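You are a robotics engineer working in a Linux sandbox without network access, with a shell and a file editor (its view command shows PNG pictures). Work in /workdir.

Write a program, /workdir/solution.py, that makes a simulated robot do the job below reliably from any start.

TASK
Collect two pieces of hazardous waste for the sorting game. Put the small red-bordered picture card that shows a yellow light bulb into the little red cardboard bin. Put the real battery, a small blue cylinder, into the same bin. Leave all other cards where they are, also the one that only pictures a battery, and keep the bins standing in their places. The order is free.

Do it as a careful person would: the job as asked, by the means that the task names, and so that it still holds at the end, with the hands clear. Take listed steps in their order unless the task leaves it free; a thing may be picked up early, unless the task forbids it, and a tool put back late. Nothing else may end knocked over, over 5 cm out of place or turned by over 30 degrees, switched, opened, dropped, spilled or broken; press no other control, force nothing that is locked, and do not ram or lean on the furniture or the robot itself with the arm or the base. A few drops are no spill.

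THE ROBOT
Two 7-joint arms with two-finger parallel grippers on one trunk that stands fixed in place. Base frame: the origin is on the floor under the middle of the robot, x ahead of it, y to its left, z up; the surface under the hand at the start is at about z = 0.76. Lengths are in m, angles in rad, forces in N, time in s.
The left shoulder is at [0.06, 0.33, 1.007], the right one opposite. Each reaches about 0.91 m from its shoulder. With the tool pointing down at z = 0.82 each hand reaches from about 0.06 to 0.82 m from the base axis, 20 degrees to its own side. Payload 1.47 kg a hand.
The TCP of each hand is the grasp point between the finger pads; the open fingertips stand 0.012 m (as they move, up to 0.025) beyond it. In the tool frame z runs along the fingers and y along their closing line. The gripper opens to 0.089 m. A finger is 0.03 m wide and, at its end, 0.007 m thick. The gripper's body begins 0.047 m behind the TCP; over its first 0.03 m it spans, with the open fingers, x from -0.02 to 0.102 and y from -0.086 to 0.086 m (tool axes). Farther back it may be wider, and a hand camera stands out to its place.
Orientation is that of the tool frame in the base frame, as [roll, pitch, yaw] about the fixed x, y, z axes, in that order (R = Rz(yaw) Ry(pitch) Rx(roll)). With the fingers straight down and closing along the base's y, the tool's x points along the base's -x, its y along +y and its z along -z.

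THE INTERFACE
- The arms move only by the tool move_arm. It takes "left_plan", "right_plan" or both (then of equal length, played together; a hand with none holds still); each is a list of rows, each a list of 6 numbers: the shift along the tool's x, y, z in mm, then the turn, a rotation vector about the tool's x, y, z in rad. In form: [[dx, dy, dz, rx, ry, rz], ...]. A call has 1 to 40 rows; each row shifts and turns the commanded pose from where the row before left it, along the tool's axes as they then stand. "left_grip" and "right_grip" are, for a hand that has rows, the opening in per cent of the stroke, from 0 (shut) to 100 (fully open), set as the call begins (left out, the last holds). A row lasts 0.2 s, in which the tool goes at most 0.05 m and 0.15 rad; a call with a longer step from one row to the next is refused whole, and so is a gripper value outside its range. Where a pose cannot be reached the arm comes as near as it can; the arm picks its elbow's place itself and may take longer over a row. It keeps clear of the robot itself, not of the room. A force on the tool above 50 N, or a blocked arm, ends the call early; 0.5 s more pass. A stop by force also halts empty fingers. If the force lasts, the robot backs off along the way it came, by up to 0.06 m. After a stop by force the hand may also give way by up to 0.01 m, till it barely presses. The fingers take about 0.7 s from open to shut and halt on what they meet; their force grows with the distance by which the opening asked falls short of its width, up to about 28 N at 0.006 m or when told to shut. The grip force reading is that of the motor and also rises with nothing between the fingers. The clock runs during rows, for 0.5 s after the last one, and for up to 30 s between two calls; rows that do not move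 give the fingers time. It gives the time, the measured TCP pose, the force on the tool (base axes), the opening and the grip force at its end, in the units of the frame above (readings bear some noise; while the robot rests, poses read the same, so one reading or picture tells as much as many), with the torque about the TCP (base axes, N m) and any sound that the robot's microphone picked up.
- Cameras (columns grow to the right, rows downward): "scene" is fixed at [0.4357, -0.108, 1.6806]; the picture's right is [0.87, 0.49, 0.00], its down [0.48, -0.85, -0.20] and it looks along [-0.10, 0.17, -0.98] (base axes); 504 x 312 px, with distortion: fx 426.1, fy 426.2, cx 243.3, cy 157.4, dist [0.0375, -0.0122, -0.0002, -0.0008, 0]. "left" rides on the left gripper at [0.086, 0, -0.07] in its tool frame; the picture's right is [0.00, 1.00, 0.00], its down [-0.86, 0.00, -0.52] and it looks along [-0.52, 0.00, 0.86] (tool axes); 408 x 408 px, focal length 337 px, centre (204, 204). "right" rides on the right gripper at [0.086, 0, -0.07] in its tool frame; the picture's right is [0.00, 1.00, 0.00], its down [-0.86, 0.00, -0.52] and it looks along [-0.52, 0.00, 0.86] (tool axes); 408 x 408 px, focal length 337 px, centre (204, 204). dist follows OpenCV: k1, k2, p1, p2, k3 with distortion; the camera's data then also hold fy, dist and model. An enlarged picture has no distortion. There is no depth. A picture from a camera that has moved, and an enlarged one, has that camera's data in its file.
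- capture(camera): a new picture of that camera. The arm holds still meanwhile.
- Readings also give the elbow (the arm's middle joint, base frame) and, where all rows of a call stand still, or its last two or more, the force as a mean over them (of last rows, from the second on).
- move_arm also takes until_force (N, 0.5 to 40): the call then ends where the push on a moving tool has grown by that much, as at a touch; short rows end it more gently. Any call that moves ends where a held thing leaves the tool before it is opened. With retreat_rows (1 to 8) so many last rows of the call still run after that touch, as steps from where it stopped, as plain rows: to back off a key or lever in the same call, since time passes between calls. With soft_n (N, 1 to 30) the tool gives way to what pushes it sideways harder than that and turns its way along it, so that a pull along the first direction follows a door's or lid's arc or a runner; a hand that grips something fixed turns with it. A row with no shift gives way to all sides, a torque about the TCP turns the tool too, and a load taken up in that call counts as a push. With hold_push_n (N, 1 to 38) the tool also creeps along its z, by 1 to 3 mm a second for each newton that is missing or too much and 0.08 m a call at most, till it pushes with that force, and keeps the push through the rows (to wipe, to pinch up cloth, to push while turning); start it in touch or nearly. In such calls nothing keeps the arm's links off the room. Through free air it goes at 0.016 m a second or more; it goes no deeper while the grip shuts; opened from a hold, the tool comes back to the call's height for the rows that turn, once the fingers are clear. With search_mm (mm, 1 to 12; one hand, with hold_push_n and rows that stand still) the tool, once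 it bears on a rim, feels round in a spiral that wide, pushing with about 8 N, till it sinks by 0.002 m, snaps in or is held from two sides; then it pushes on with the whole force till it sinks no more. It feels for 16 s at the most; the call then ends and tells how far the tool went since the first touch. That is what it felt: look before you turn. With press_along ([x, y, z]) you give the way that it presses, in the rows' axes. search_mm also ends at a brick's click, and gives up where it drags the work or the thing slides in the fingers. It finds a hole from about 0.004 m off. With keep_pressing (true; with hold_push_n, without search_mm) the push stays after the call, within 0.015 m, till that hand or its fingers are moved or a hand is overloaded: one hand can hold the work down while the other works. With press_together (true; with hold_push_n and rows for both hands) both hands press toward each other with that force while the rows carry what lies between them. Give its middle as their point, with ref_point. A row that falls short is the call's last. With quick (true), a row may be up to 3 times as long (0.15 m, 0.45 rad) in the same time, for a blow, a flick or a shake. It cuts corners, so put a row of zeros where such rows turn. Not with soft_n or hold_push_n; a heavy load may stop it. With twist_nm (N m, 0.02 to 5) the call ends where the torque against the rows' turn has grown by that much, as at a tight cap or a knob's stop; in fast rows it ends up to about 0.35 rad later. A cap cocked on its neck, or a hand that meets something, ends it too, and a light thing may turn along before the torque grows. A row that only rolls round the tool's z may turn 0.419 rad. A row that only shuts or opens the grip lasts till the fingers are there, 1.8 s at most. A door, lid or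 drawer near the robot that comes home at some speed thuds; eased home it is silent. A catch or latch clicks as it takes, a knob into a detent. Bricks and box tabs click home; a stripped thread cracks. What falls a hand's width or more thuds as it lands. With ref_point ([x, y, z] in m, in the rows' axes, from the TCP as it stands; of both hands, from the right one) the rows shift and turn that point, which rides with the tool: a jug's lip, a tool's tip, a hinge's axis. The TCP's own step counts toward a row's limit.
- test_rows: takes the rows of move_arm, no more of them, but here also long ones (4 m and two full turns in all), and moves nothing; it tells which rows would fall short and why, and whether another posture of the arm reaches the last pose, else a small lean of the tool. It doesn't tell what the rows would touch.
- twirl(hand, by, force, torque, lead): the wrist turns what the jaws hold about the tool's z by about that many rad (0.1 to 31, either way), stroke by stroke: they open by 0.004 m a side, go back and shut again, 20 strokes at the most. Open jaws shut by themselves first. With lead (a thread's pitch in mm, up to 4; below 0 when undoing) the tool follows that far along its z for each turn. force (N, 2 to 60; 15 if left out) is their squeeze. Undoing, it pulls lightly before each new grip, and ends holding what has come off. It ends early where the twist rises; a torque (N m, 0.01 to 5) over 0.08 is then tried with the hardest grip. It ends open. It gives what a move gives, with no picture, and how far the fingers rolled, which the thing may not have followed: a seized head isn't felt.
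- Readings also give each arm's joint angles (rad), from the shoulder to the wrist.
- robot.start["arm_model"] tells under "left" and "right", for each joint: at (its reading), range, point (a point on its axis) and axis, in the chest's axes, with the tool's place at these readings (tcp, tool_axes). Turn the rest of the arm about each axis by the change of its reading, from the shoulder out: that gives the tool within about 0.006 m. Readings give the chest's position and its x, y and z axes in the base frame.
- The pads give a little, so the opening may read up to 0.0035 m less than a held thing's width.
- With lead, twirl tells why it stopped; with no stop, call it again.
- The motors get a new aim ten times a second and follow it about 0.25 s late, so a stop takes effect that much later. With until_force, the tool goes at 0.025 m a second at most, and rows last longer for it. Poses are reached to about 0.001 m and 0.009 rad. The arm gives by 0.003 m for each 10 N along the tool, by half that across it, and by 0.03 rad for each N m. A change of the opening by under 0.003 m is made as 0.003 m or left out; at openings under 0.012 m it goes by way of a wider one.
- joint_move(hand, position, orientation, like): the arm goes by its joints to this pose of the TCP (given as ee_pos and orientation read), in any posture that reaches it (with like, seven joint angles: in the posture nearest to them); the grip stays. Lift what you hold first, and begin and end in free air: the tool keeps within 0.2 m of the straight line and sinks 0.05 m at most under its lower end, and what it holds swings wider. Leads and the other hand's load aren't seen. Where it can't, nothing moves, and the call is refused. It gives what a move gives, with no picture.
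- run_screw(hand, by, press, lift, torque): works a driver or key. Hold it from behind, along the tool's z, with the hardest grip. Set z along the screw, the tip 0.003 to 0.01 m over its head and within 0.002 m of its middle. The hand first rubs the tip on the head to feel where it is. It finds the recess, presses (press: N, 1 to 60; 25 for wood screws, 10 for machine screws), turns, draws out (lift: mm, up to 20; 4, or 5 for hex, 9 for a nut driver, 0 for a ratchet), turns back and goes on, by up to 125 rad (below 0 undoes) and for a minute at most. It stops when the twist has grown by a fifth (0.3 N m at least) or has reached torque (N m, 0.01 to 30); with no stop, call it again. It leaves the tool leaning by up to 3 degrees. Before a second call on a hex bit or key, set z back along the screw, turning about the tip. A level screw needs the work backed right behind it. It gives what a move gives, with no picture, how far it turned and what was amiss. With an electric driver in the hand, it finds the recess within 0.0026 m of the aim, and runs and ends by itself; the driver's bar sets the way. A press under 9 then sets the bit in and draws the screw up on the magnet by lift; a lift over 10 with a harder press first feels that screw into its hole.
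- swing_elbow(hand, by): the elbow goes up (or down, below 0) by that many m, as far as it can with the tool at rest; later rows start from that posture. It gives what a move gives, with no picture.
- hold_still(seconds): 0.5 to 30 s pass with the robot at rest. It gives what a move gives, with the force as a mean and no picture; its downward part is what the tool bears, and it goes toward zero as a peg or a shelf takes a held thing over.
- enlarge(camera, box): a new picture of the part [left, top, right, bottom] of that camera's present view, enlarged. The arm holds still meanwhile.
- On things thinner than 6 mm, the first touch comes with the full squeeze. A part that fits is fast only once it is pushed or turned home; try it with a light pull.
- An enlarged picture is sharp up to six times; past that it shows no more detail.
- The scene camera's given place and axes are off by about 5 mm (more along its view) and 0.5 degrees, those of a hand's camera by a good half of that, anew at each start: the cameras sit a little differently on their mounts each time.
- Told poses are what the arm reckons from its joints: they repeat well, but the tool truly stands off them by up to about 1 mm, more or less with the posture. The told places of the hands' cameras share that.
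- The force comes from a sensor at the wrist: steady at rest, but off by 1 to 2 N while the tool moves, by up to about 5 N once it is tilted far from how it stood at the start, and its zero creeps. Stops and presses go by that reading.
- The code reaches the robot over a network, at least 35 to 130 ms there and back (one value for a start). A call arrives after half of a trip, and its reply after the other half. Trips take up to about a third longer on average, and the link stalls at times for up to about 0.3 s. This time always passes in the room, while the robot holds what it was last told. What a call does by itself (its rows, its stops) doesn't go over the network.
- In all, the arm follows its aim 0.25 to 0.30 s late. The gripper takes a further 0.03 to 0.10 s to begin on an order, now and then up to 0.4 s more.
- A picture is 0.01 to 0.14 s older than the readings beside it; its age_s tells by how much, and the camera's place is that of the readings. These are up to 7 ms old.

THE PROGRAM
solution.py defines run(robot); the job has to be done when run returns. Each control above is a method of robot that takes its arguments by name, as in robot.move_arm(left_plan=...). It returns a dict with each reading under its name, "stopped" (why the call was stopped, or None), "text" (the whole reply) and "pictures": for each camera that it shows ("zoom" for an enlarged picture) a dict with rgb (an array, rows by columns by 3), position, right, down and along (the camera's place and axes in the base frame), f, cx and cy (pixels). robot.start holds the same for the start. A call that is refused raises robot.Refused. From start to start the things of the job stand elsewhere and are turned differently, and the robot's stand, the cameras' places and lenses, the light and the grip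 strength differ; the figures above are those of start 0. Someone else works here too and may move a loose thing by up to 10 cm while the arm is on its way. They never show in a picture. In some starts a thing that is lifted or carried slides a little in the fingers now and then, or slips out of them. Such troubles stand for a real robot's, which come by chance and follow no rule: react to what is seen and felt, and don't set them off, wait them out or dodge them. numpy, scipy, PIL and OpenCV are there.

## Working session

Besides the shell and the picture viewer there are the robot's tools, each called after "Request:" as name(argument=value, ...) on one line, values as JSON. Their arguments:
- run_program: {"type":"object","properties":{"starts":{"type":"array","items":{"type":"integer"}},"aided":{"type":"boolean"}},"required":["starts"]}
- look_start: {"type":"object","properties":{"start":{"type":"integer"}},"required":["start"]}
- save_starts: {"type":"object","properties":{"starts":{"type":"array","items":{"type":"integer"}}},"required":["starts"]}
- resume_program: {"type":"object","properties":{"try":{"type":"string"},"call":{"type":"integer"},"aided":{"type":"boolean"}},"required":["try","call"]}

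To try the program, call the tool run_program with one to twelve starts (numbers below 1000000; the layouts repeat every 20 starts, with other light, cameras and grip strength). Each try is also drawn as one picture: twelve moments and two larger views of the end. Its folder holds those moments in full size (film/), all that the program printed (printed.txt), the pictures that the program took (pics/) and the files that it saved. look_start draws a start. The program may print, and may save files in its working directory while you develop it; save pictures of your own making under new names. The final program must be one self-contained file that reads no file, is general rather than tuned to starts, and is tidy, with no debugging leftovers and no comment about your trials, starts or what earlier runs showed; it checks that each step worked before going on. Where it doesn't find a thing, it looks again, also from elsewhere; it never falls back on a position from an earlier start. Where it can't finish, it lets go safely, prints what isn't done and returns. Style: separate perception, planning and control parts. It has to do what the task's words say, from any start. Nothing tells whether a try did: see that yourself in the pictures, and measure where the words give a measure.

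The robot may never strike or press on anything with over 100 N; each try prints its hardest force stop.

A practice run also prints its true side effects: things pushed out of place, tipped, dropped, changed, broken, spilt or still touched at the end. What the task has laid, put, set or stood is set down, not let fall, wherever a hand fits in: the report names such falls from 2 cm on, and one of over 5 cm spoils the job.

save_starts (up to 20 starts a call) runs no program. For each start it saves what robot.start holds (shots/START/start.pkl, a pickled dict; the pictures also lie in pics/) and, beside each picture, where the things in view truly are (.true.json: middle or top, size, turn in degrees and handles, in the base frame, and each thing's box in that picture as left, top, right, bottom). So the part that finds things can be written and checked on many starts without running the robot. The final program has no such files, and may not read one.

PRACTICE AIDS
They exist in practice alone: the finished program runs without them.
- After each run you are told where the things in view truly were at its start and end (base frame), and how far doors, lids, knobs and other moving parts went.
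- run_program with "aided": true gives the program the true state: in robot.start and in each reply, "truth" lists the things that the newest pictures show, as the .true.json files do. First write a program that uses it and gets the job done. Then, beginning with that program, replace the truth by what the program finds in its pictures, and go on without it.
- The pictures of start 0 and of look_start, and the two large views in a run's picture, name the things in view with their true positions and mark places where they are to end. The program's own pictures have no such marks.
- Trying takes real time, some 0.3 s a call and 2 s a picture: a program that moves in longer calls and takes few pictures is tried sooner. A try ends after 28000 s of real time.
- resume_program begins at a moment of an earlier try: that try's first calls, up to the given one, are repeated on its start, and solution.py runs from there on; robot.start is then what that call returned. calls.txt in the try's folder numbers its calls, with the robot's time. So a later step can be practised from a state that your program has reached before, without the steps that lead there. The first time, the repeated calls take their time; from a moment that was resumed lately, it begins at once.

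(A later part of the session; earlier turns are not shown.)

View /workdir/dev/m0.png

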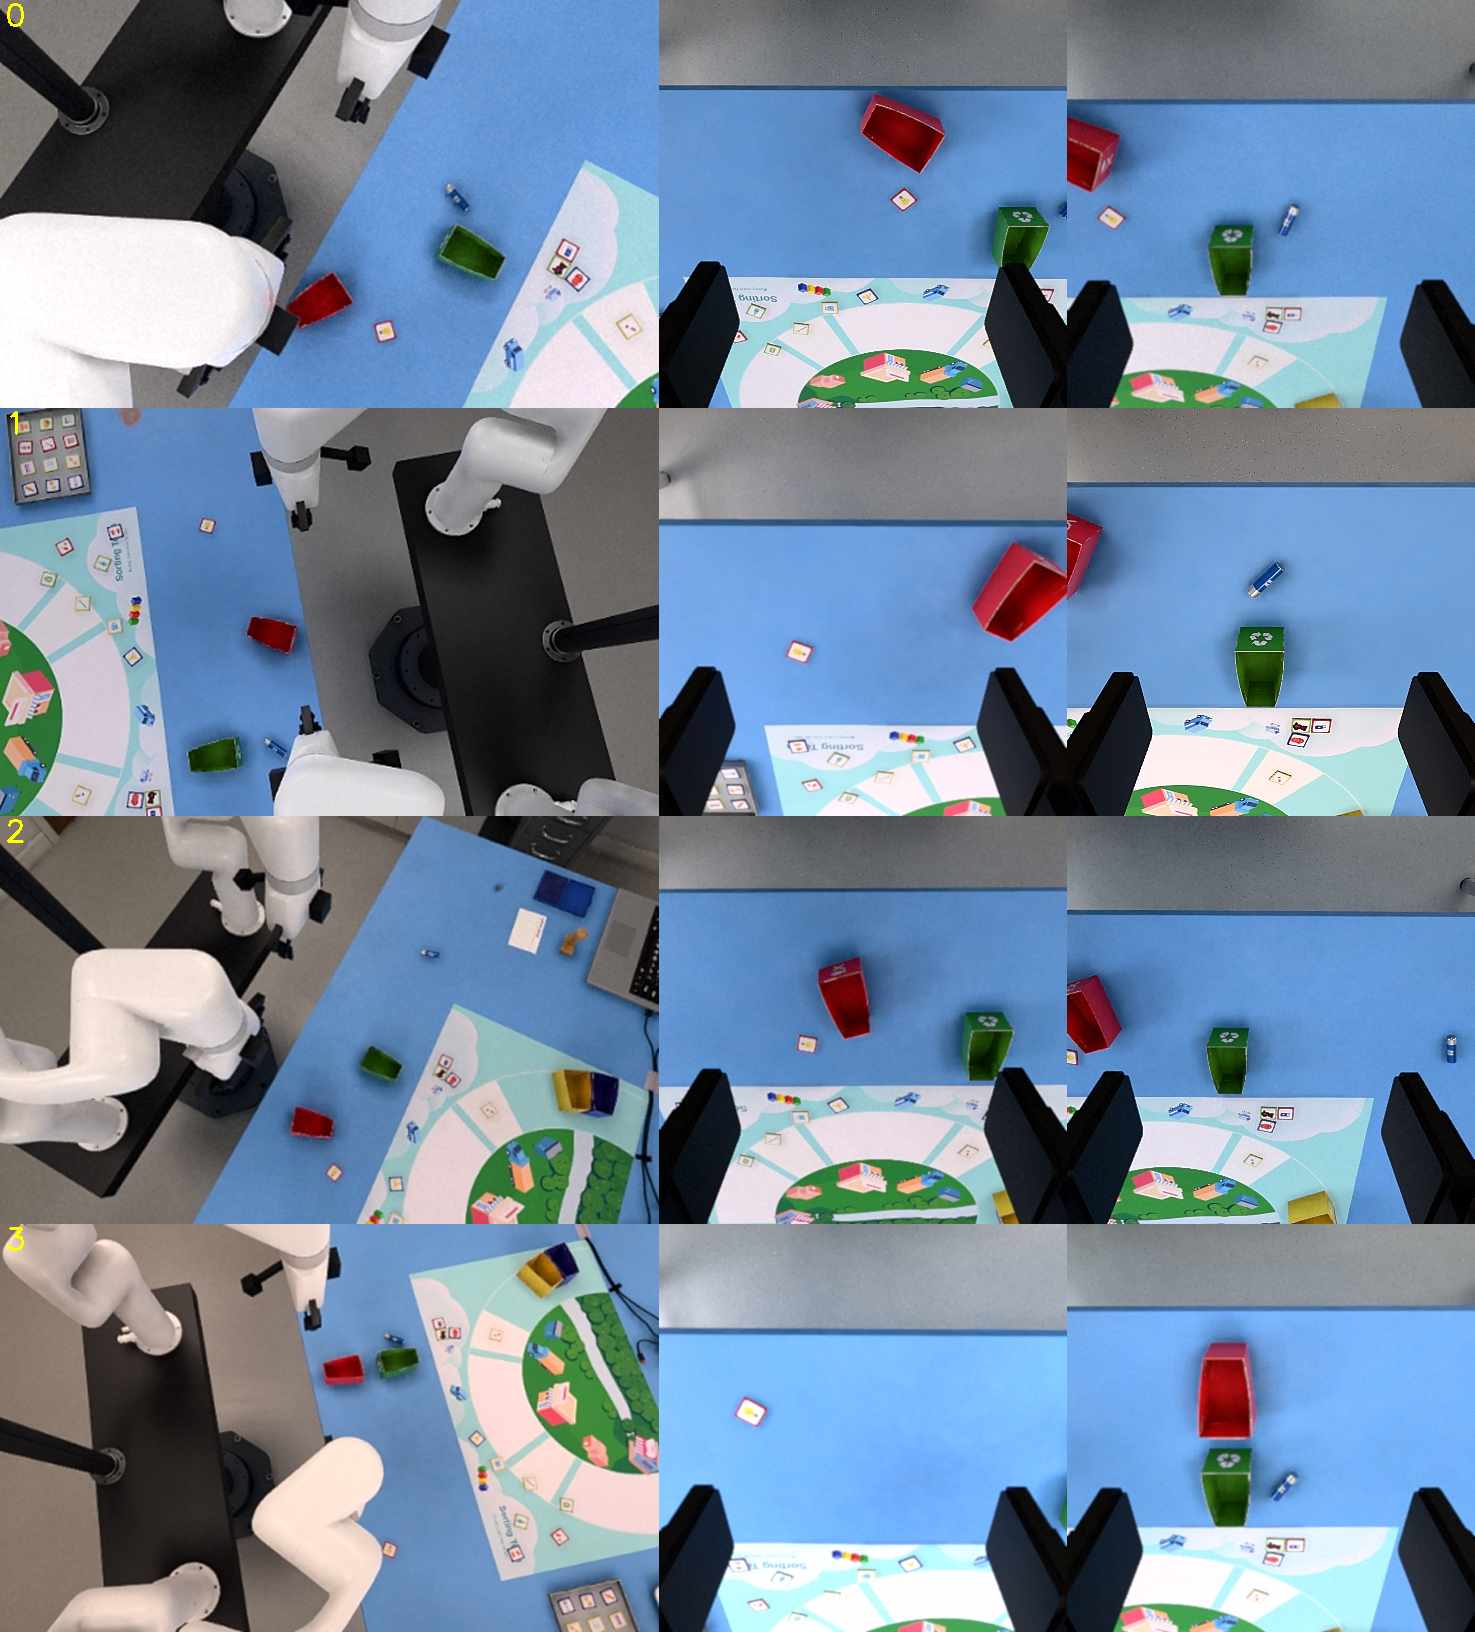

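View /workdir/dev/m1.png

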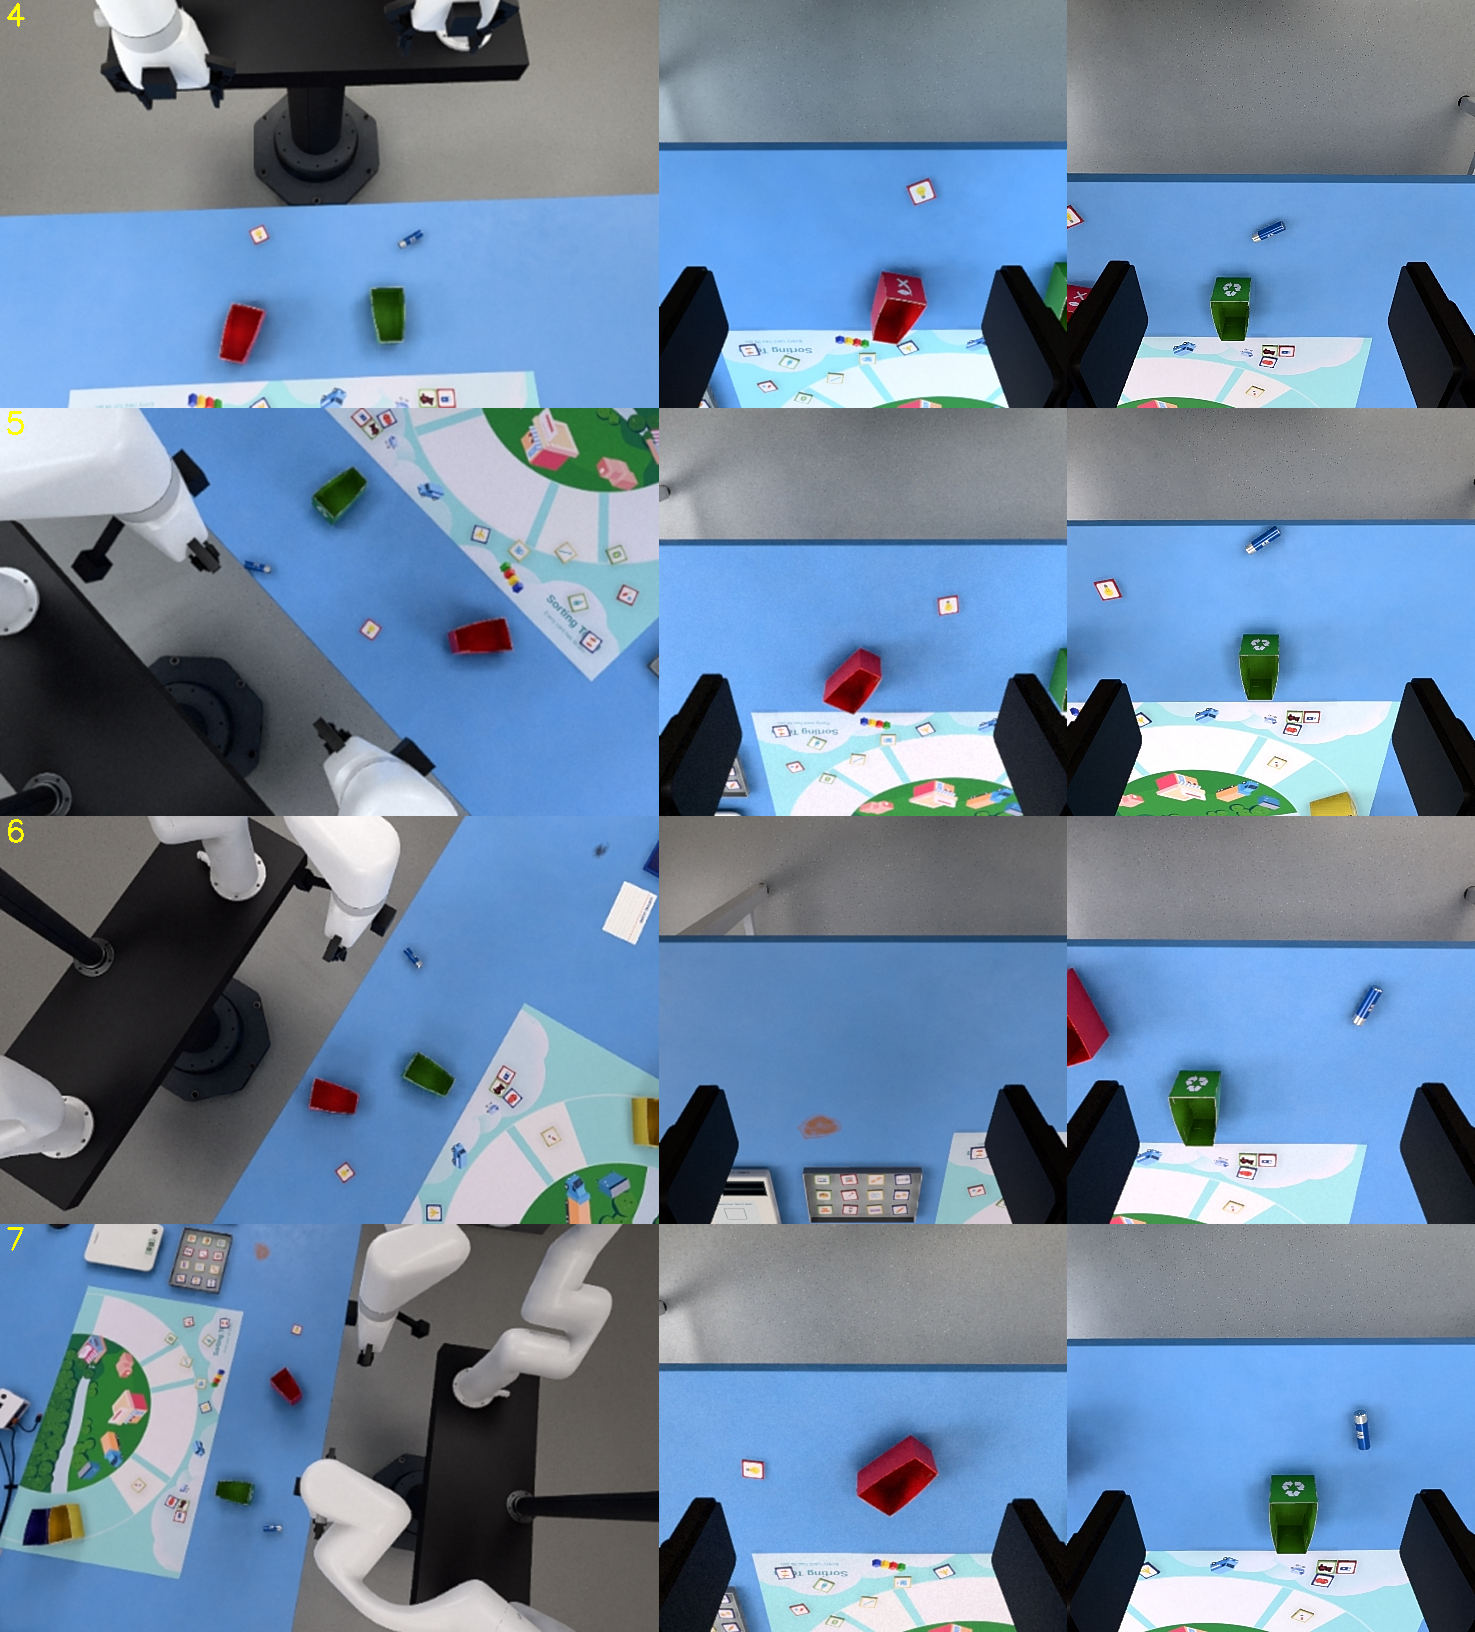

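View /workdir/dev/m3.png

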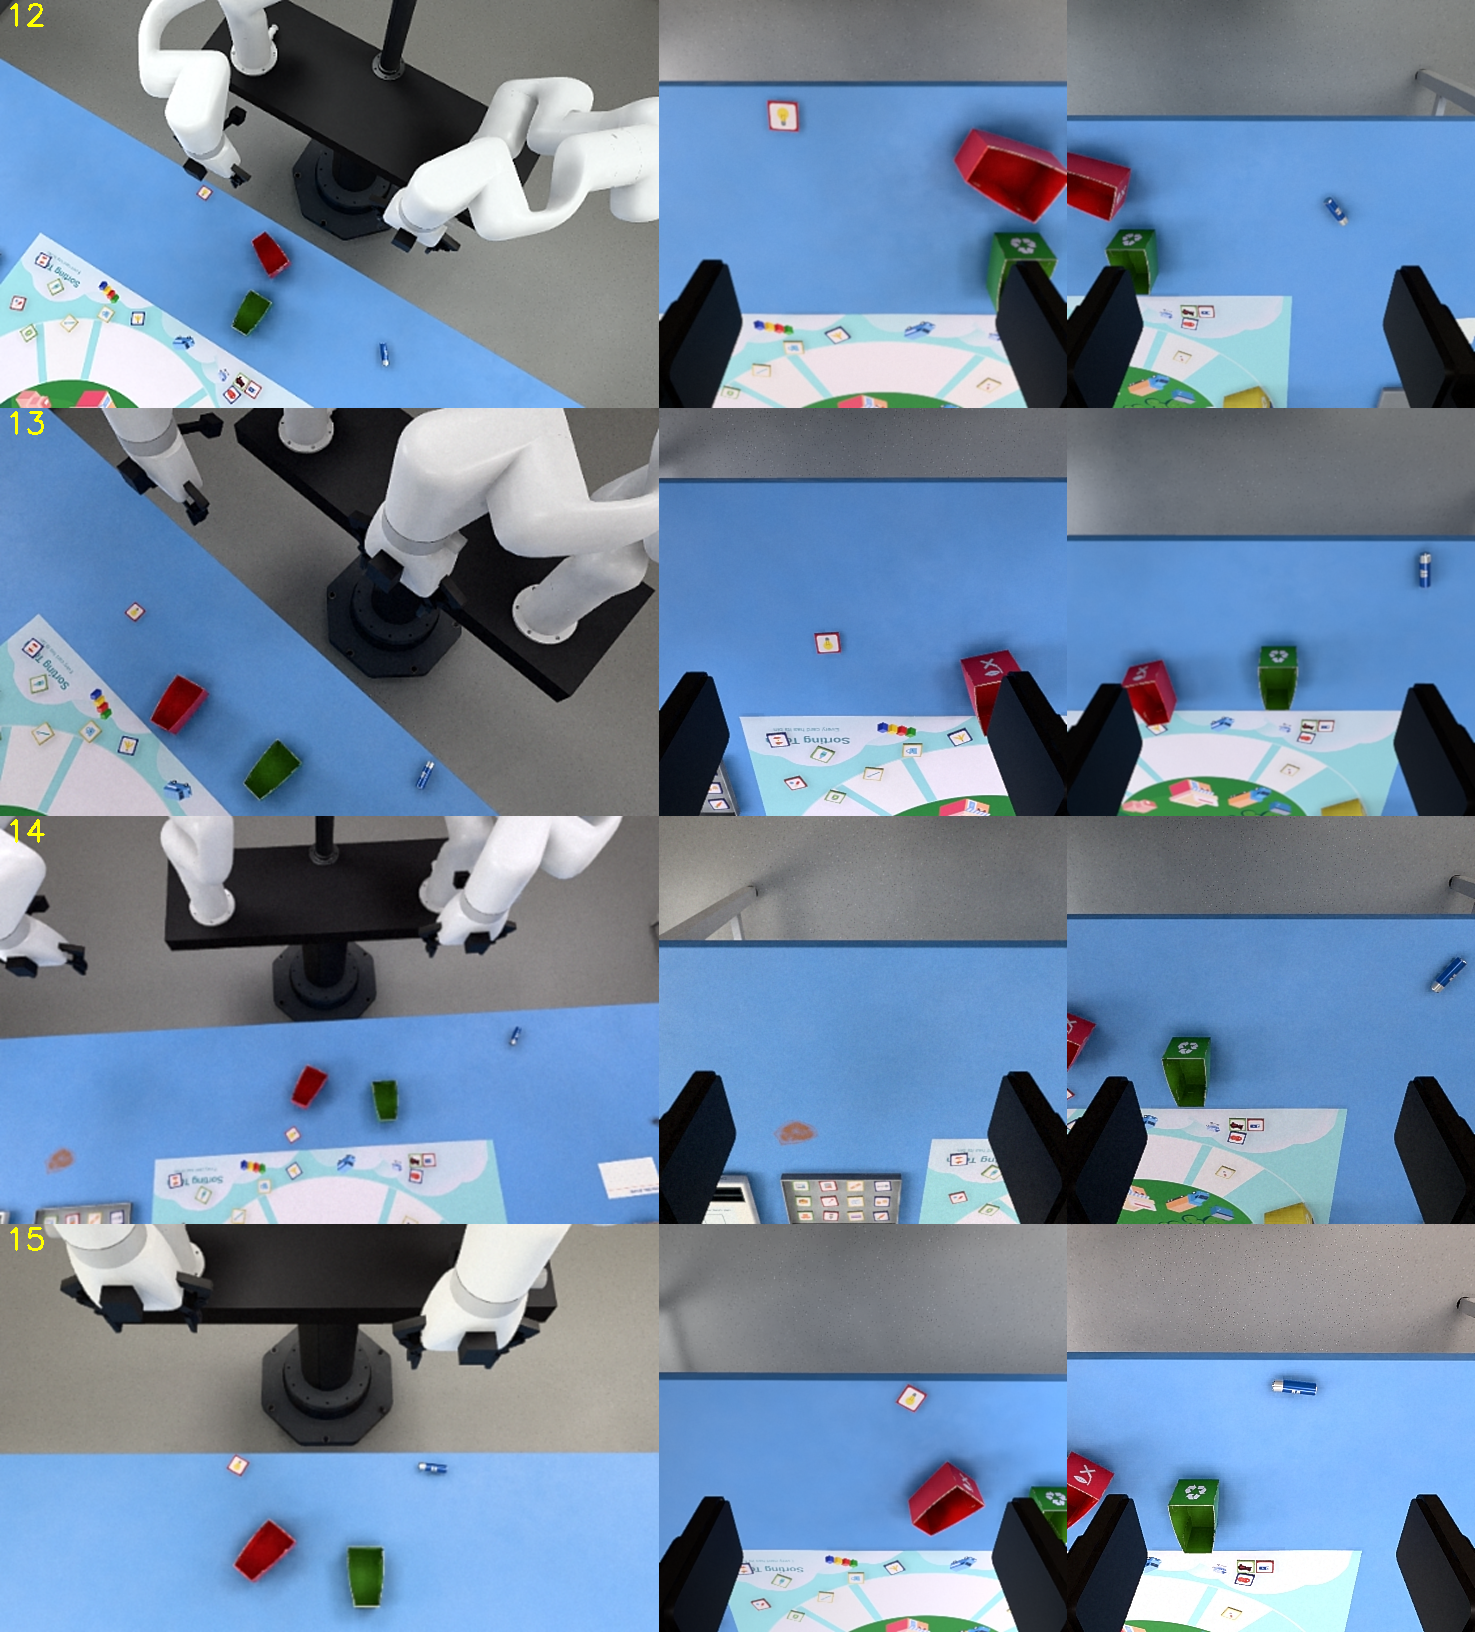

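```bash
cd /workdir; cat > dev/base.py <<'E'
import numpy as np, cv2, pickle
from scipy.spatial.transform import Rotation as Rot
def down(yaw):
    return Rot.from_euler('z',yaw).as_matrix()@np.diag([-1.,1,-1])
class H:
    def __init__(s,robot):
        s.r=robot; s.last=robot.start
    def pose(s,h):
        return np.array(s.last[h+'_ee_pos']),Rot.from_euler('xyz',s.last[h+'_orientation']).as_matrix()
    def rows(s,h,p,R,step=0.04):
        p0,R0=s.pose(h); rv=Rot.from_matrix(R0.T@R).as_rotvec()
        n=int(max(1,np.ceil(np.linalg.norm(p-p0)/step),np.ceil(np.linalg.norm(rv)/0.14)))
        out=[];Rc=R0
        for i in range(n):
            out.append([*map(float,Rc.T@(p-p0)/n*1000),*map(float,rv/n)]); Rc=Rc@Rot.from_rotvec(rv/n).as_matrix()
        return out
    def go(s,h,p,R,grip=None,step=0.04,**k):
        p=np.array(p,float)
        a={h+'_plan':s.rows(h,p,R,step)}
        if grip is not None:a[h+'_grip']=grip
        s.last=s.r.move_arm(**a,**k)
        q,Q=s.pose(h)
        print(h,'go',p.round(4),'err',((q-p)*1000).round(1),Rot.from_matrix(R.T@Q).as_rotvec().round(3),'w',s.last[h+'_width'],s.last[h+'_grip_force'],'F',s.last[h+'_force'],s.last['stopped'],'t',s.last['clock'],s.last[h+'_joint angles'])
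        return s.last
    def grip(s,h,g,n=1):
        s.last=s.r.move_arm(**{h+'_plan':[[0]*6]*n,h+'_grip':g})
        print(h,'grip',g,'w',s.last[h+'_width'],s.last[h+'_grip_force'],'F',s.last[h+'_force'],s.last[h+'_ee_pos'],s.last['stopped'],'t',s.last['clock'])
def save(name,pic):
    pickle.dump(dict(pic),open(name+'.pkl','wb')); cv2.imwrite(name+'.png',np.array(pic['rgb'])[:,:,::-1])
E
cat dev/base.py > solution.py; cat >> solution.py <<'E'
def run(robot):
    h=H(robot)
    print(robot.start.get('truth'))
    r=h.go('right',[0.54,-0.072,0.88],down(0))
    print(r['text'],r.keys(),r['pictures'].keys())
    c=robot.capture(camera='right'); print(c['text'],c.keys()); save('a_card',c['pictures']['right'])
    c=robot.enlarge(camera='right',box=[154,150,254,250]); print(c['text'],{k:(v if k!='rgb' else v.shape) for k,v in c['pictures']['zoom'].items()}); save('a_cardz',c['pictures']['zoom'])
    c=robot.enlarge(camera='right',box=[0,0,408,408]); print(c['text'],{k:(v if k!='rgb' else v.shape) for k,v in c['pictures']['zoom'].items()}); save('a_full',c['pictures']['zoom'])
    c=robot.enlarge(camera='scene',box=[300,120,480,240]); print(c['text'],{k:(v if k!='rgb' else v.shape) for k,v in c['pictures']['zoom'].items()}); save('a_scenez',c['pictures']['zoom'])
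    t=robot.test_rows(right_plan=[[-100,0,0,0,0,0],[-100,0,0,0,0,0],[-100,0,0,0,0,0]]); print({k:v for k,v in t.items()})
    t=robot.test_rows(right_plan=[[-100,0,0,0,0,0]]); print({k:v for k,v in t.items()})
    t=robot.test_rows(right_plan=[[0,0,0,0,0,-2.]]); print({k:v for k,v in t.items()})
    h.go('right',[0.45,-0.085,0.90],down(0)); save('a_bin',robot.capture(camera='right')['pictures']['right'])
    h.go('left',[0.54,0.181,0.87],down(0)); save('a_bat',robot.capture(camera='left')['pictures']['left'])
    h.go('right',[0.5,-0.3,0.90],down(0))
    for g in [100,60,45,33,16,0]:
        h.go('right',[0.5,-0.3,0.80],down(0),grip=g); h.grip('right',g)
        r=h.go('right',[0.5,-0.3,0.765],down(0),step=0.002,until_force=3); 
        if g==100: print(r['text'])
        h.grip('right',g,2)
    h.go('right',[0.5,-0.3,0.90],down(0))
    h.go('left',[0.45,0.25,1.0],down(0))
    h.go('right',[0.45,-0.12,0.95],down(-np.pi/2))
    R=down(-np.pi/2+2*np.pi)
    # left camera looks along -y
    Rl=Rot.from_euler('x',-np.pi/2).as_matrix()@down(0)
    h.go('left',[0.40,0.12,0.97],Rot.from_euler('z',-0.1).as_matrix()@Rl)
    for g in [100,45,33,16]:
        h.grip('right',g); save(f'a_fing{g}',robot.enlarge(camera='left',box=[84,50,324,290])['pictures']['zoom'])
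    save('a_fingfull',robot.capture(camera='left')['pictures']['left'])
E
```

```text
(no output)
```

Request:
run_program(starts=[0], aided=true)

```text
start 0: the program ran to its end; ended at 62 s after 50 calls; force stops 0; side effects: none; picture: runs/002_start0/film.png
truly, at the start (base frame, m): light bulb card middle [0.54, -0.072, 0.761], turned -46.0 degrees; red hazardous waste bin middle [0.422, -0.085, 0.785], turned 150.0 degrees; aa battery middle [0.54, 0.181, 0.767], turned -20.0 degrees; green recycling bin middle [0.599, 0.1, 0.785], turned -90.0 degrees
truly, at the end (base frame, m): light bulb card middle [0.54, -0.072, 0.761], turned -46.0 degrees; red hazardous waste bin middle [0.422, -0.085, 0.785], turned 150.0 degrees; aa battery middle [0.54, 0.181, 0.767], turned -20.0 degrees; green recycling bin middle [0.599, 0.1, 0.785], turned -90.0 degrees; cracked cup card middle [0.775, -0.195, 0.762], turned -89.0 degrees; teddy card middle [0.738, 0.161, 0.762], turned -92.0 degrees; battery card middle [0.739, 0.192, 0.762], turned -91.0 degrees; tomato card middle [0.772, 0.158, 0.762], turned -105.0 degrees; bottle card middle [0.785, -0.335, 0.762], turned -119.0 degrees; toothbrush card middle [0.835, -0.255, 0.762], turned -99.0 degrees
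along as the tool got t 35.0 [1.943, -0.787, -1.838, 2.271, -1.021, 0.932, -2.36]
right grip 33 w 0.0288 0.0 F [0.1, 0.2, -0.3] [0.5002, -0.2999, 0.785] None t 36.0
right go [ 0.5 -0.3  0.8] err [-1.1 -0.2 -0.5] [-0.006  0.003 -0.002] w 0.0139 0.0 F [-0.2, -0.2, -0.5] None t 36.8 [1.901, -0.777, -1.784, 2.274, -0.984, 0.958, -2.393]
right grip 16 w 0.0139 0.0 F [0.1, 0.0, -0.1] [0.4993, -0.2999, 0.7998] None t 37.6
right go [ 0.5   -0.3    0.765] err [-0.1  0.3 20.2] [ 0.002 -0.002 -0.002] w 0.0139 0.0 F [0.1, 0.1, 0.1] stopped in row 10 (right hand): the force on the tool changed by as much as was asked; the commanded pose now lies on the row's line, as far along as the tool got t 40.1 [1.937, -0.791, -1.834, 2.272, -1.025, 0.934, -2.367]
right grip 16 w 0.0139 0.0 F [-0.1, 0.1, 0.0] [0.4999, -0.2997, 0.7852] None t 41.1
right go [ 0.5 -0.3  0.8] err [ 0.   0.  -0.2] [ 0.002 -0.002 -0.002] w 0.0 22.4 F [-0.1, 0.3, -0.2] None t 42.5 [1.906, -0.775, -1.784, 2.272, -0.991, 0.958, -2.384]
right grip 0 w 0.0 23.3 F [-0.2, 0.3, 0.0] [0.4999, -0.2999, 0.7997] None t 43.3
right go [ 0.5   -0.3    0.765] err [-0.4 -0.2 19.3] [-0.006  0.003 -0.004] w 0.0 22.8 F [0.0, 0.0, 0.4] stopped in row 11 (right hand): the force on the tool changed by as much as was asked; the commanded pose now lies on the row's line, as far along as the tool got t 46.0 [1.936, -0.799, -1.834, 2.271, -1.025, 0.935, -2.374]
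right grip 0 w 0.0 22.7 F [0.0, -0.1, 0.4] [0.4997, -0.3002, 0.7843] None t 47.0
right go [ 0.5 -0.3  0.9] err [-0.8  0.8 -0.1] [0.004 0.    0.002] w 0.0 22.8 F [0.0, 0.1, -0.2] None t 48.4 [1.724, -0.716, -1.471, 2.203, -0.792, 1.169, -2.477]
left go [0.45 0.25 1.  ] err [-0.9  0.8 -0.8] [ 0.002 -0.002  0.002] w 0.0888 0.0 F [-0.2, 0.0, -0.4] None t 50.0 [0.892, -0.33, -0.616, 2.218, -0.201, 1.201, -2.768]
right go [ 0.45 -0.12  0.95] err [ 0.4 -0.4  0.3] [-0.002 -0.     0.002] w 0.0 22.6 F [0.1, 0.1, -0.1] None t 53.2 [1.756, -0.208, -1.206, 2.164, -0.223, 1.061, -0.901]
left go [0.4  0.12 0.97] err [-0.2 -0.6  1. ] [ 0.004 -0.    -0.002] w 0.0888 0.0 F [-1.2, -6.3, -0.3] None t 56.2 [1.532, -1.71, -1.702, 2.609, -0.246, 0.667, -3.056]
right grip 100 w 0.0888 0.3 F [-0.3, 0.1, -0.1] [0.4502, -0.1205, 0.9501] None t 57.6
right grip 45 w 0.0403 0.1 F [-0.1, 0.2, -0.2] [0.4502, -0.1205, 0.9501] None t 59.2
right grip 33 w 0.0293 0.1 F [-0.2, 0.1, -0.3] [0.4502, -0.1205, 0.9501] None t 60.3
right grip 16 w 0.0144 0.0 F [-0.2, 0.2, -0.2] [0.4502, -0.1205, 0.9501] None t 61.4
```

```bash
cd /workdir; ls runs/002_start0 runs/002_start0/* | head -120 | tr '\n' ' '; head -c 11000 runs/002_start0/printed.txt | cut -c1-900 | grep -v "^left_\|^chest"; head -5 runs/002_start0/calls.txt | cut -c1-300
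```

```text
runs/002_start0/a_bat.pkl runs/002_start0/a_bat.png runs/002_start0/a_bin.pkl runs/002_start0/a_bin.png runs/002_start0/a_card.pkl runs/002_start0/a_card.png runs/002_start0/a_cardz.pkl runs/002_start0/a_cardz.png runs/002_start0/a_fing100.pkl runs/002_start0/a_fing100.png runs/002_start0/a_fing16.pkl runs/002_start0/a_fing16.png runs/002_start0/a_fing33.pkl runs/002_start0/a_fing33.png runs/002_start0/a_fing45.pkl runs/002_start0/a_fing45.png runs/002_start0/a_fingfull.pkl runs/002_start0/a_fingfull.png runs/002_start0/a_full.pkl runs/002_start0/a_full.png runs/002_start0/a_scenez.pkl runs/002_start0/a_scenez.png runs/002_start0/calls.txt runs/002_start0/film.png runs/002_start0/printed.txt runs/002_start0/solution.py  runs/002_start0: a_bat.pkl a_bat.png a_bin.pkl a_bin.png a_card.pkl a_card.png a_cardz.pkl a_cardz.png a_fing100.pkl a_fing100.png a_fing16.pkl a_fing16.png a_fing33.pkl a_fing33.png a_fing45.pkl a_fing45.png a_fingfull.pkl a_fingfull.png a_full.pkl a_full.png a_scenez.pkl a_scenez.png calls.txt film film.png pics printed.txt solution.py  runs/002_start0/film: 00_0s.png 01_7s.png 02_13s.png 03_18s.png 04_23s.png 05_29s.png 06_35s.png 07_40s.png 08_46s.png 09_53s.png 10_59s.png 11_62s.png  runs/002_start0/pics: 000_left.json 000_left.png 000_right.json 000_right.png 000_scene.json 000_scene.png 002_right.json 002_right.png 003_zoom.json 003_zoom.png 004_zoom.json 004_zoom.png 005_zoom.json 005_zoom.png 010_right.json 010_right.png 013_left.json 013_left.png 052_zoom.json 052_zoom.png 055_zoom.json 055_zoom.png 057_zoom.json 057_zoom.png 059_zoom.json 059_zoom.png 060_left.json 060_left.png [{'name': 'light bulb card', 'centre': [0.54, -0.072, 0.761], 'size': [0.03, 0.03, 0.003], 'yaw': -46.0, 'tilt': 0, 'foot_top_z': [0.76, 0.763]}, {'name': 'red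 hazardous waste bin', 'centre': [0.422, -0.085, 0.785], 'size': [0.062, 0.096, 0.05], 'yaw': 150.0, 'tilt': 0, 'foot_top_z': [0.76, 0.81]}, {'name': 'aa battery', 'centre': [0.54, 0.181, 0.767], 'size': [0.05, 0.014, 0.015], 'yaw': -20.0, 'tilt': 0, 'foot_top_z': [0.76, 0.774]}, {'name': 'green recycling bin', 'centre': [0.599, 0.1, 0.785], 'size': [0.059, 0.093, 0.05], 'yaw': -90.0, 'tilt': 0, 'foot_top_z': [0.76, 0.81]}]
right go [ 0.54  -0.072  0.88 ] err [ 0.   0.  -0.7] [0.001 0.002 0.   ] w 0.0888 0.0 F [-0.1, 0.4, 0.0] None t 2.4 [0.848, 0.365, -0.396, 1.861, 0.171, 0.951, -2.766]
clock: 2.4
right_ee_pos: [0.54, -0.072, 0.8793]
right_orientation: [-3.141, -0.002, -3.142]
right_force: [-0.1, 0.4, 0.0]
right_ft_torque: [-0.06, -0.02, 0.01]
right_width: 0.0888
right_grip_force: 0.0
right_joint angles: [0.848, 0.365, -0.396, 1.861, 0.171, 0.951, -2.766]
right_elbow: [0.1739, -0.2311, 1.263]
right joints allow a turn about the tool's z of: [6.283, -0.349]
taken dict_keys(['stopped', 'text', 'taken', 'truth', 'pictures'])
4.08 times; it has an f, cx and cy of its own {'position': array([ 0.454 , -0.0717,  0.9497]), 'right': array([-0.001 ,  1.    ,  0.0015]), 'down': array([8.560e-01, 1.000e-04, 5.171e-01]), 'along': array([ 0.5171,  0.0018, -0.856 ]), 'f': 1375.7, 'cx': 204.0, 'cy': 220.3, 'age_s': 0.118, 'rgb': (408, 408, 3)}
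1.00 times; it has an f, cx and cy of its own {'position': array([ 0.4539, -0.0717,  0.9495]), 'right': array([-0.0012,  1.    ,  0.0015]), 'down': array([8.559e-01, 2.000e-04, 5.171e-01]), 'along': array([ 0.5171,  0.0018, -0.8559]), 'f': 337.2, 'cx': 204.0, 'cy': 204.0, 'age_s': 0.108, 'rgb': (408, 408, 3)}
2.61 times; it has an f, cx and cy of its own {'position': array([ 0.4357, -0.108 ,  1.6806]), 'right': array([0.8701, 0.4929, 0.    ]), 'down': array([ 0.4832, -0.8531, -0.197 ]), 'along': array([-0.0971,  0.1714, -0.9804]), 'f': 1111.8, 'cx': -128.0, 'cy': 97.3, 'age_s': 0.13, 'rgb': (313, 504, 3)}
{'stopped': None, 'text': 'right hand would fall short: row 2, 3 (row 2: the arm is stretched; short by 0.014 m and 0.0 rad; no clear posture reaches the last pose from here)', 'right hand would fall short': 'row 2, 3 (row 2: the arm is stretched; short by 0.014 m and 0.0 rad; no clear posture reaches the last pose from here)', 'truth': [{'name': 'light bulb card', 'centre': [0.54, -0.072, 0.761], 'size': [0.03, 0.03, 0.003], 'yaw': -46.0, 'tilt': 0, 'foot_top_z': [0.76, 0.763]}, {'name': 'red hazardous waste bin', 'centre': [0.422, -0.085, 0.785], 'size': [0.062, 0.096, 0.05], 'yaw': 150.0, 'tilt': 0, 'foot_top_z': [0.76, 0.81]}, {'name': 'aa battery', 'centre': [0.54, 0.181, 0.767], 'size': [0.05, 0.014, 0.015], 'yaw': -20.0, 'tilt': 0, 'foot_top_z': [0.76, 0.774]}, {'name': 'green recycling bin', 'centre': [0.599, 0.1, 0.785], 'size': [0.059, 0.093, 0.05], 'yaw': -90.0, 'tilt': 0, 'fo
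{'stopped': None, 'text': 'every row is in reach', 'every row is in reach': '', 'truth': [{'name': 'light bulb card', 'centre': [0.54, -0.072, 0.761], 'size': [0.03, 0.03, 0.003], 'yaw': -46.0, 'tilt': 0, 'foot_top_z': [0.76, 0.763]}, {'name': 'red hazardous waste bin', 'centre': [0.422, -0.085, 0.785], 'size': [0.062, 0.096, 0.05], 'yaw': 150.0, 'tilt': 0, 'foot_top_z': [0.76, 0.81]}, {'name': 'aa battery', 'centre': [0.54, 0.181, 0.767], 'size': [0.05, 0.014, 0.015], 'yaw': -20.0, 'tilt': 0, 'foot_top_z': [0.76, 0.774]}, {'name': 'green recycling bin', 'centre': [0.599, 0.1, 0.785], 'size': [0.059, 0.093, 0.05], 'yaw': -90.0, 'tilt': 0, 'foot_top_z': [0.76, 0.81]}, {'name': 'banana peel card', 'centre': [0.745, -0.125, 0.762], 'size': [0.03, 0.03, 0.003], 'yaw': -59.0, 'tilt': 0, 'foot_top_z': [0.76, 0.763]}, {'name': 'cracked cup card', 'centre': [0.775, -0.195, 0.762], 'size': [0.03,
{'stopped': None, 'text': 'right hand would fall short: row 1 (row 1: joint 7 at its end (1 is at the shoulder); short by 0.0 m and 0.838 rad; another posture of the arm reaches the last pose)', 'right hand would fall short': 'row 1 (row 1: joint 7 at its end (1 is at the shoulder); short by 0.0 m and 0.838 rad; another posture of the arm reaches the last pose)', 'truth': [{'name': 'light bulb card', 'centre': [0.54, -0.072, 0.761], 'size': [0.03, 0.03, 0.003], 'yaw': -46.0, 'tilt': 0, 'foot_top_z': [0.76, 0.763]}, {'name': 'red hazardous waste bin', 'centre': [0.422, -0.085, 0.785], 'size': [0.062, 0.096, 0.05], 'yaw': 150.0, 'tilt': 0, 'foot_top_z': [0.76, 0.81]}, {'name': 'aa battery', 'centre': [0.54, 0.181, 0.767], 'size': [0.05, 0.014, 0.015], 'yaw': -20.0, 'tilt': 0, 'foot_top_z': [0.76, 0.774]}, {'name': 'green recycling bin', 'centre': [0.599, 0.1, 0.785], 'size': [0.059, 0.093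,
right go [ 0.45  -0.085  0.9  ] err [-0.8  0.7  0.3] [-0.002 -0.004 -0.002] w 0.0888 0.1 F [-0.1, 0.0, -0.2] None t 4.2 [0.934, 0.049, -0.375, 2.189, 0.024, 0.902, -2.597]
left go [0.54  0.181 0.87 ] err [ 0.5 -0.2  0.3] [-0.001  0.004  0.001] w 0.0888 0.0 F [0.4, -0.6, 0.3] None t 6.5 [0.906, 0.279, -0.641, 2.047, 0.215, 0.883, -2.995]
right go [ 0.5 -0.3  0.9] err [0.5 0.7 0.8] [-0.002  0.    -0.002] w 0.0888 0.2 F [-0.2, 0.1, 0.0] None t 9.2 [0.653, -0.012, -0.583, 2.255, -0.007, 0.897, -3.068]
right go [ 0.5 -0.3  0.8] err [ 0.2 -1.9  0.3] [ 0.002 -0.002 -0.002] w 0.0888 0.0 F [0.3, 0.0, -0.1] None t 12.6 [1.906, -0.757, -1.791, 2.274, -0.977, 0.948, -2.396]
right grip 100 w 0.0888 0.1 F [0.2, 0.1, -0.2] [0.5002, -0.3017, 0.8002] None t 13.5
right go [ 0.5   -0.3    0.765] err [-0.3 -0.2  7.3] [-0.001 -0.002  0.007] w 0.0888 0.1 F [0.6, 0.2, 0.5] stopped in row 16 (right hand): the force on the tool changed by as much as was asked; the commanded pose now lies on the row's line, as far along as the tool got t 17.2 [1.969, -0.794, -1.883, 2.274, -1.045, 0.901, -2.347]
clock: 17.2
right_ee_pos: [0.4997, -0.3002, 0.7723]
right_orientation: [3.141, 0.002, 3.135]
right_force: [0.6, 0.2, 0.5]
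right_ft_torque: [0.02, 0.04, -0.02]
right_width: 0.0888
right_grip_force: 0.1
right_joint angles: [1.969, -0.794, -1.883, 2.274, -1.045, 0.901, -2.347]
right_elbow: [0.1911, -0.514, 1.2011]
right joints allow a turn about the tool's z of: [5.934, -0.698]
stopped in row 16 (right hand): the force on the tool changed by as much as was asked; the commanded pose now lies on the 
1 2.4 s move_arm
2 2.4 s capture
3 2.5 s enlarge
4 2.6 s enlarge
5 2.7 s enlarge
```

View /workdir/runs/002_start0/film.png

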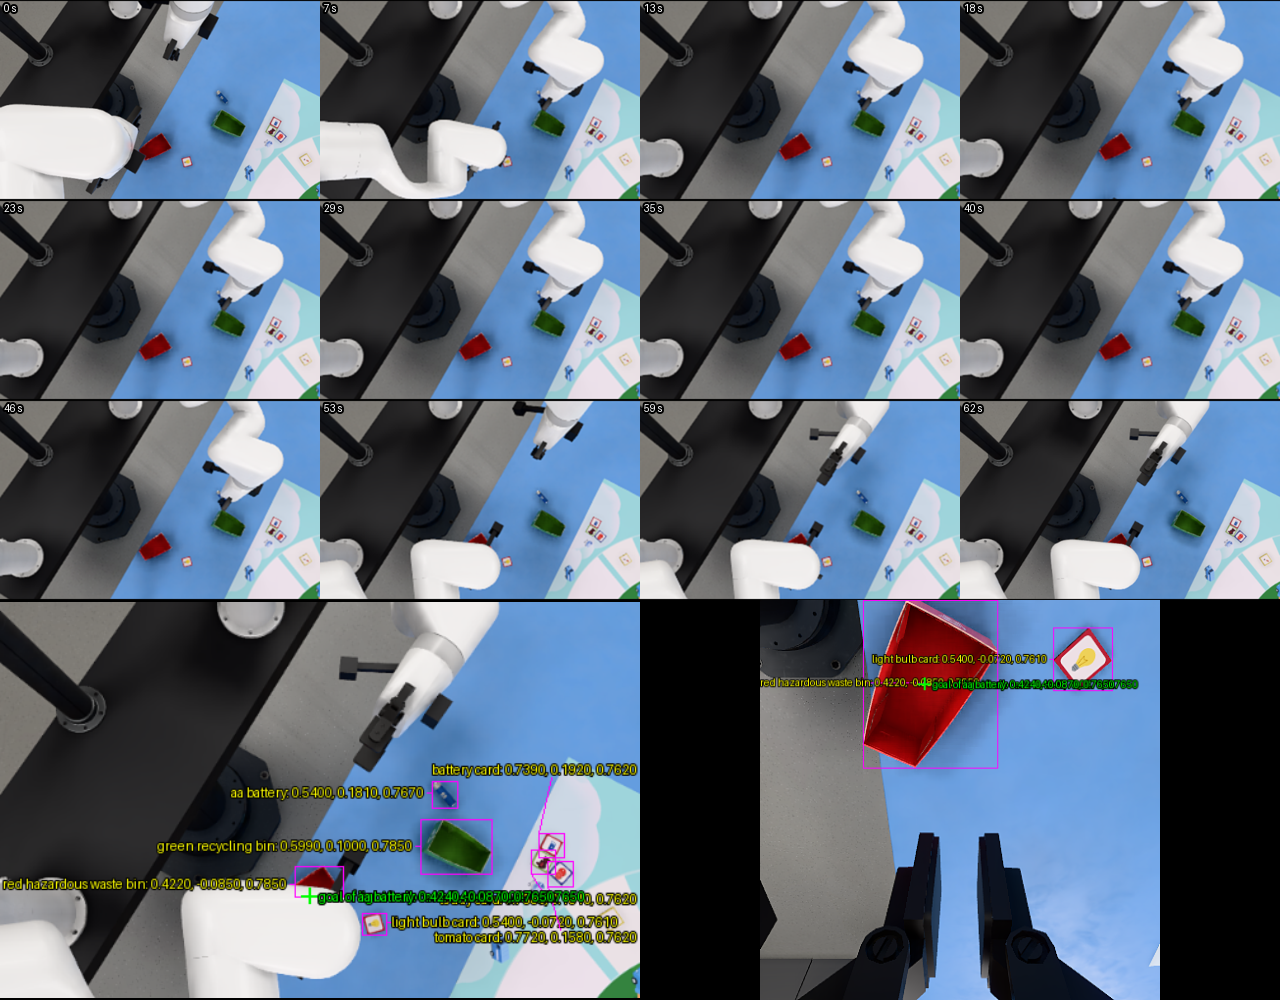

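```bash
cd /workdir; grep "0.765\]" runs/002_start0/printed.txt | cut -c1-120; cd runs/002_start0; python3 -c "
import cv2,numpy as np
L=lambda n:cv2.resize(cv2.imread(n+'.png'),(408,408))
a=np.vstack([np.hstack([L(n) for n in r]) for r in [['a_card','a_cardz','a_bin'],['a_bat','a_fingfull','a_fing100'],['a_fing45','a_fing33','a_fing16']]])
cv2.imwrite('/workdir/dev/v.png',a)"
```

```text
right go [ 0.5   -0.3    0.765] err [-0.3 -0.2  7.3] [-0.001 -0.002  0.007] w 0.0888 0.1 F [0.6, 0.2, 0.5] stopped in ro
right go [ 0.5   -0.3    0.765] err [ 0.2  0.5 17.4] [-0.006  0.004 -0.002] w 0.0528 0.0 F [-0.1, 0.0, 0.6] stopped in r
right go [ 0.5   -0.3    0.765] err [ 0.1 -0.7 19.1] [ 0.002 -0.    -0.002] w 0.0401 0.1 F [0.2, -0.2, 0.6] stopped in r
right go [ 0.5   -0.3    0.765] err [ 0.2  0.1 20. ] [0.002 0.    0.008] w 0.0288 0.1 F [0.1, 0.1, -0.1] stopped in row 
right go [ 0.5   -0.3    0.765] err [-0.1  0.3 20.2] [ 0.002 -0.002 -0.002] w 0.0139 0.0 F [0.1, 0.1, 0.1] stopped in ro
right go [ 0.5   -0.3    0.765] err [-0.4 -0.2 19.3] [-0.006  0.003 -0.004] w 0.0 22.8 F [0.0, 0.0, 0.4] stopped in row 
```

View /workdir/dev/v.png

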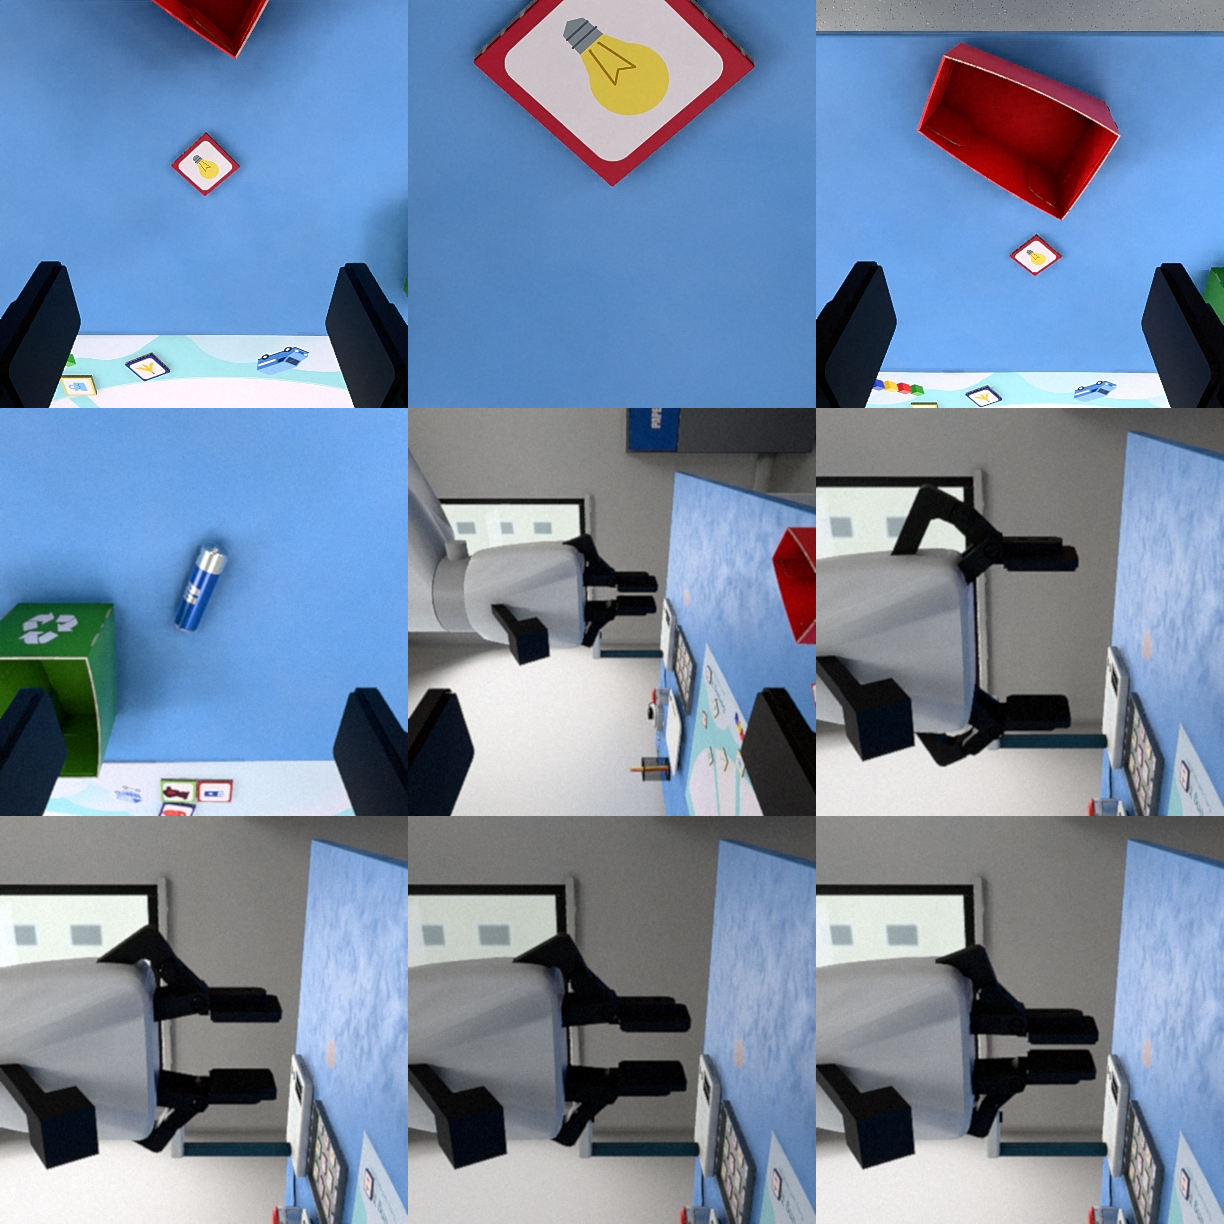

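```bash
cd /workdir; cat dev/base.py > solution.py; cat >> solution.py <<'E'
def run(robot):
    h=H(robot)
    def tr(n):
        c=robot.capture(camera='right'); save(n,c['pictures']['right'])
        print(n,[(t['name'],t['centre'],t['yaw'],t['tilt']) for t in c['truth'] if t['name'][:3] in('lig','red','aa ')])
    h.go('left',[0.36,0.4,1.05],down(0))
    for i,y in enumerate([0,-0.52,-1.3,-2.09,-2.9,-3.66,-4.4]):
        h.go('right',[0.422,-0.085,0.89],down(y)); tr(f'b_bin{i}')
    h.go('right',[0.45,-0.12,0.95],down(-3))
    h.go('right',[0.45,-0.12,0.95],down(-np.pi/2))
    # left camera level, looking along -y at the right hand's fingers
    al=np.array([-0.517,0,0.856]);dn=np.array([-0.856,0,-0.517]);rt=np.array([0,1.,0])
    C=np.c_[rt,dn,al]
    W=np.c_[[1,0,0],[0,0,1],[0,-1,0]]
    Rl=Rot.from_matrix(W@C.T).as_matrix()
    p=np.array([0.45,0.15,0.96])-Rl@np.array([0.086,0,-0.07])
    h.go('left',[0.45,0.3,1.05],down(0))
    h.last=robot.joint_move(hand='left',position=[*map(float,p+[0,0.1,0])],orientation=[*map(float,Rot.from_matrix(Rl).as_euler('xyz'))])
    h.go('left',p,Rl)
    for g in [45,33,16]:
        h.grip('right',g); save(f'b_fing{g}',robot.enlarge(camera='left',box=[124,124,284,284])['pictures']['zoom'])
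    h.go('left',p+[0,0.25,0.05],Rl)
    y=np.radians(-46)
    h.go('right',[0.54,-0.072,0.86],down(y),grip=48); tr('b_pre')
    h.go('right',[0.54,-0.072,0.792],down(y)); tr('b_low')
    h.go('right',[0.54,-0.072,0.778],down(y),step=0.001,until_force=2.5)
    for g in [40,36,32]: h.grip('right',g,2)
    tr('b_held0')
    h.go('right',[0.54,-0.072,0.80],down(y),step=0.005);tr('b_held1')
    h.go('right',[0.54,-0.072,0.87],down(y),step=0.02);tr('b_held2')
    h.go('right',[0.422,-0.085,0.87],down(np.radians(-30)),step=0.02);tr('b_held3')
    h.go('right',[0.422,-0.085,0.84],down(np.radians(-30)),step=0.02);tr('b_held4')
    h.go('right',[0.422,-0.085,0.78],down(np.radians(-30)),step=0.002,until_force=2.5);tr('b_held5')
    h.grip('right',40,2);tr('b_rel')
    h.go('right',[0.422,-0.085,0.87],down(np.radians(-30)),step=0.01);tr('b_up')
E
```

```text
(no output)
```

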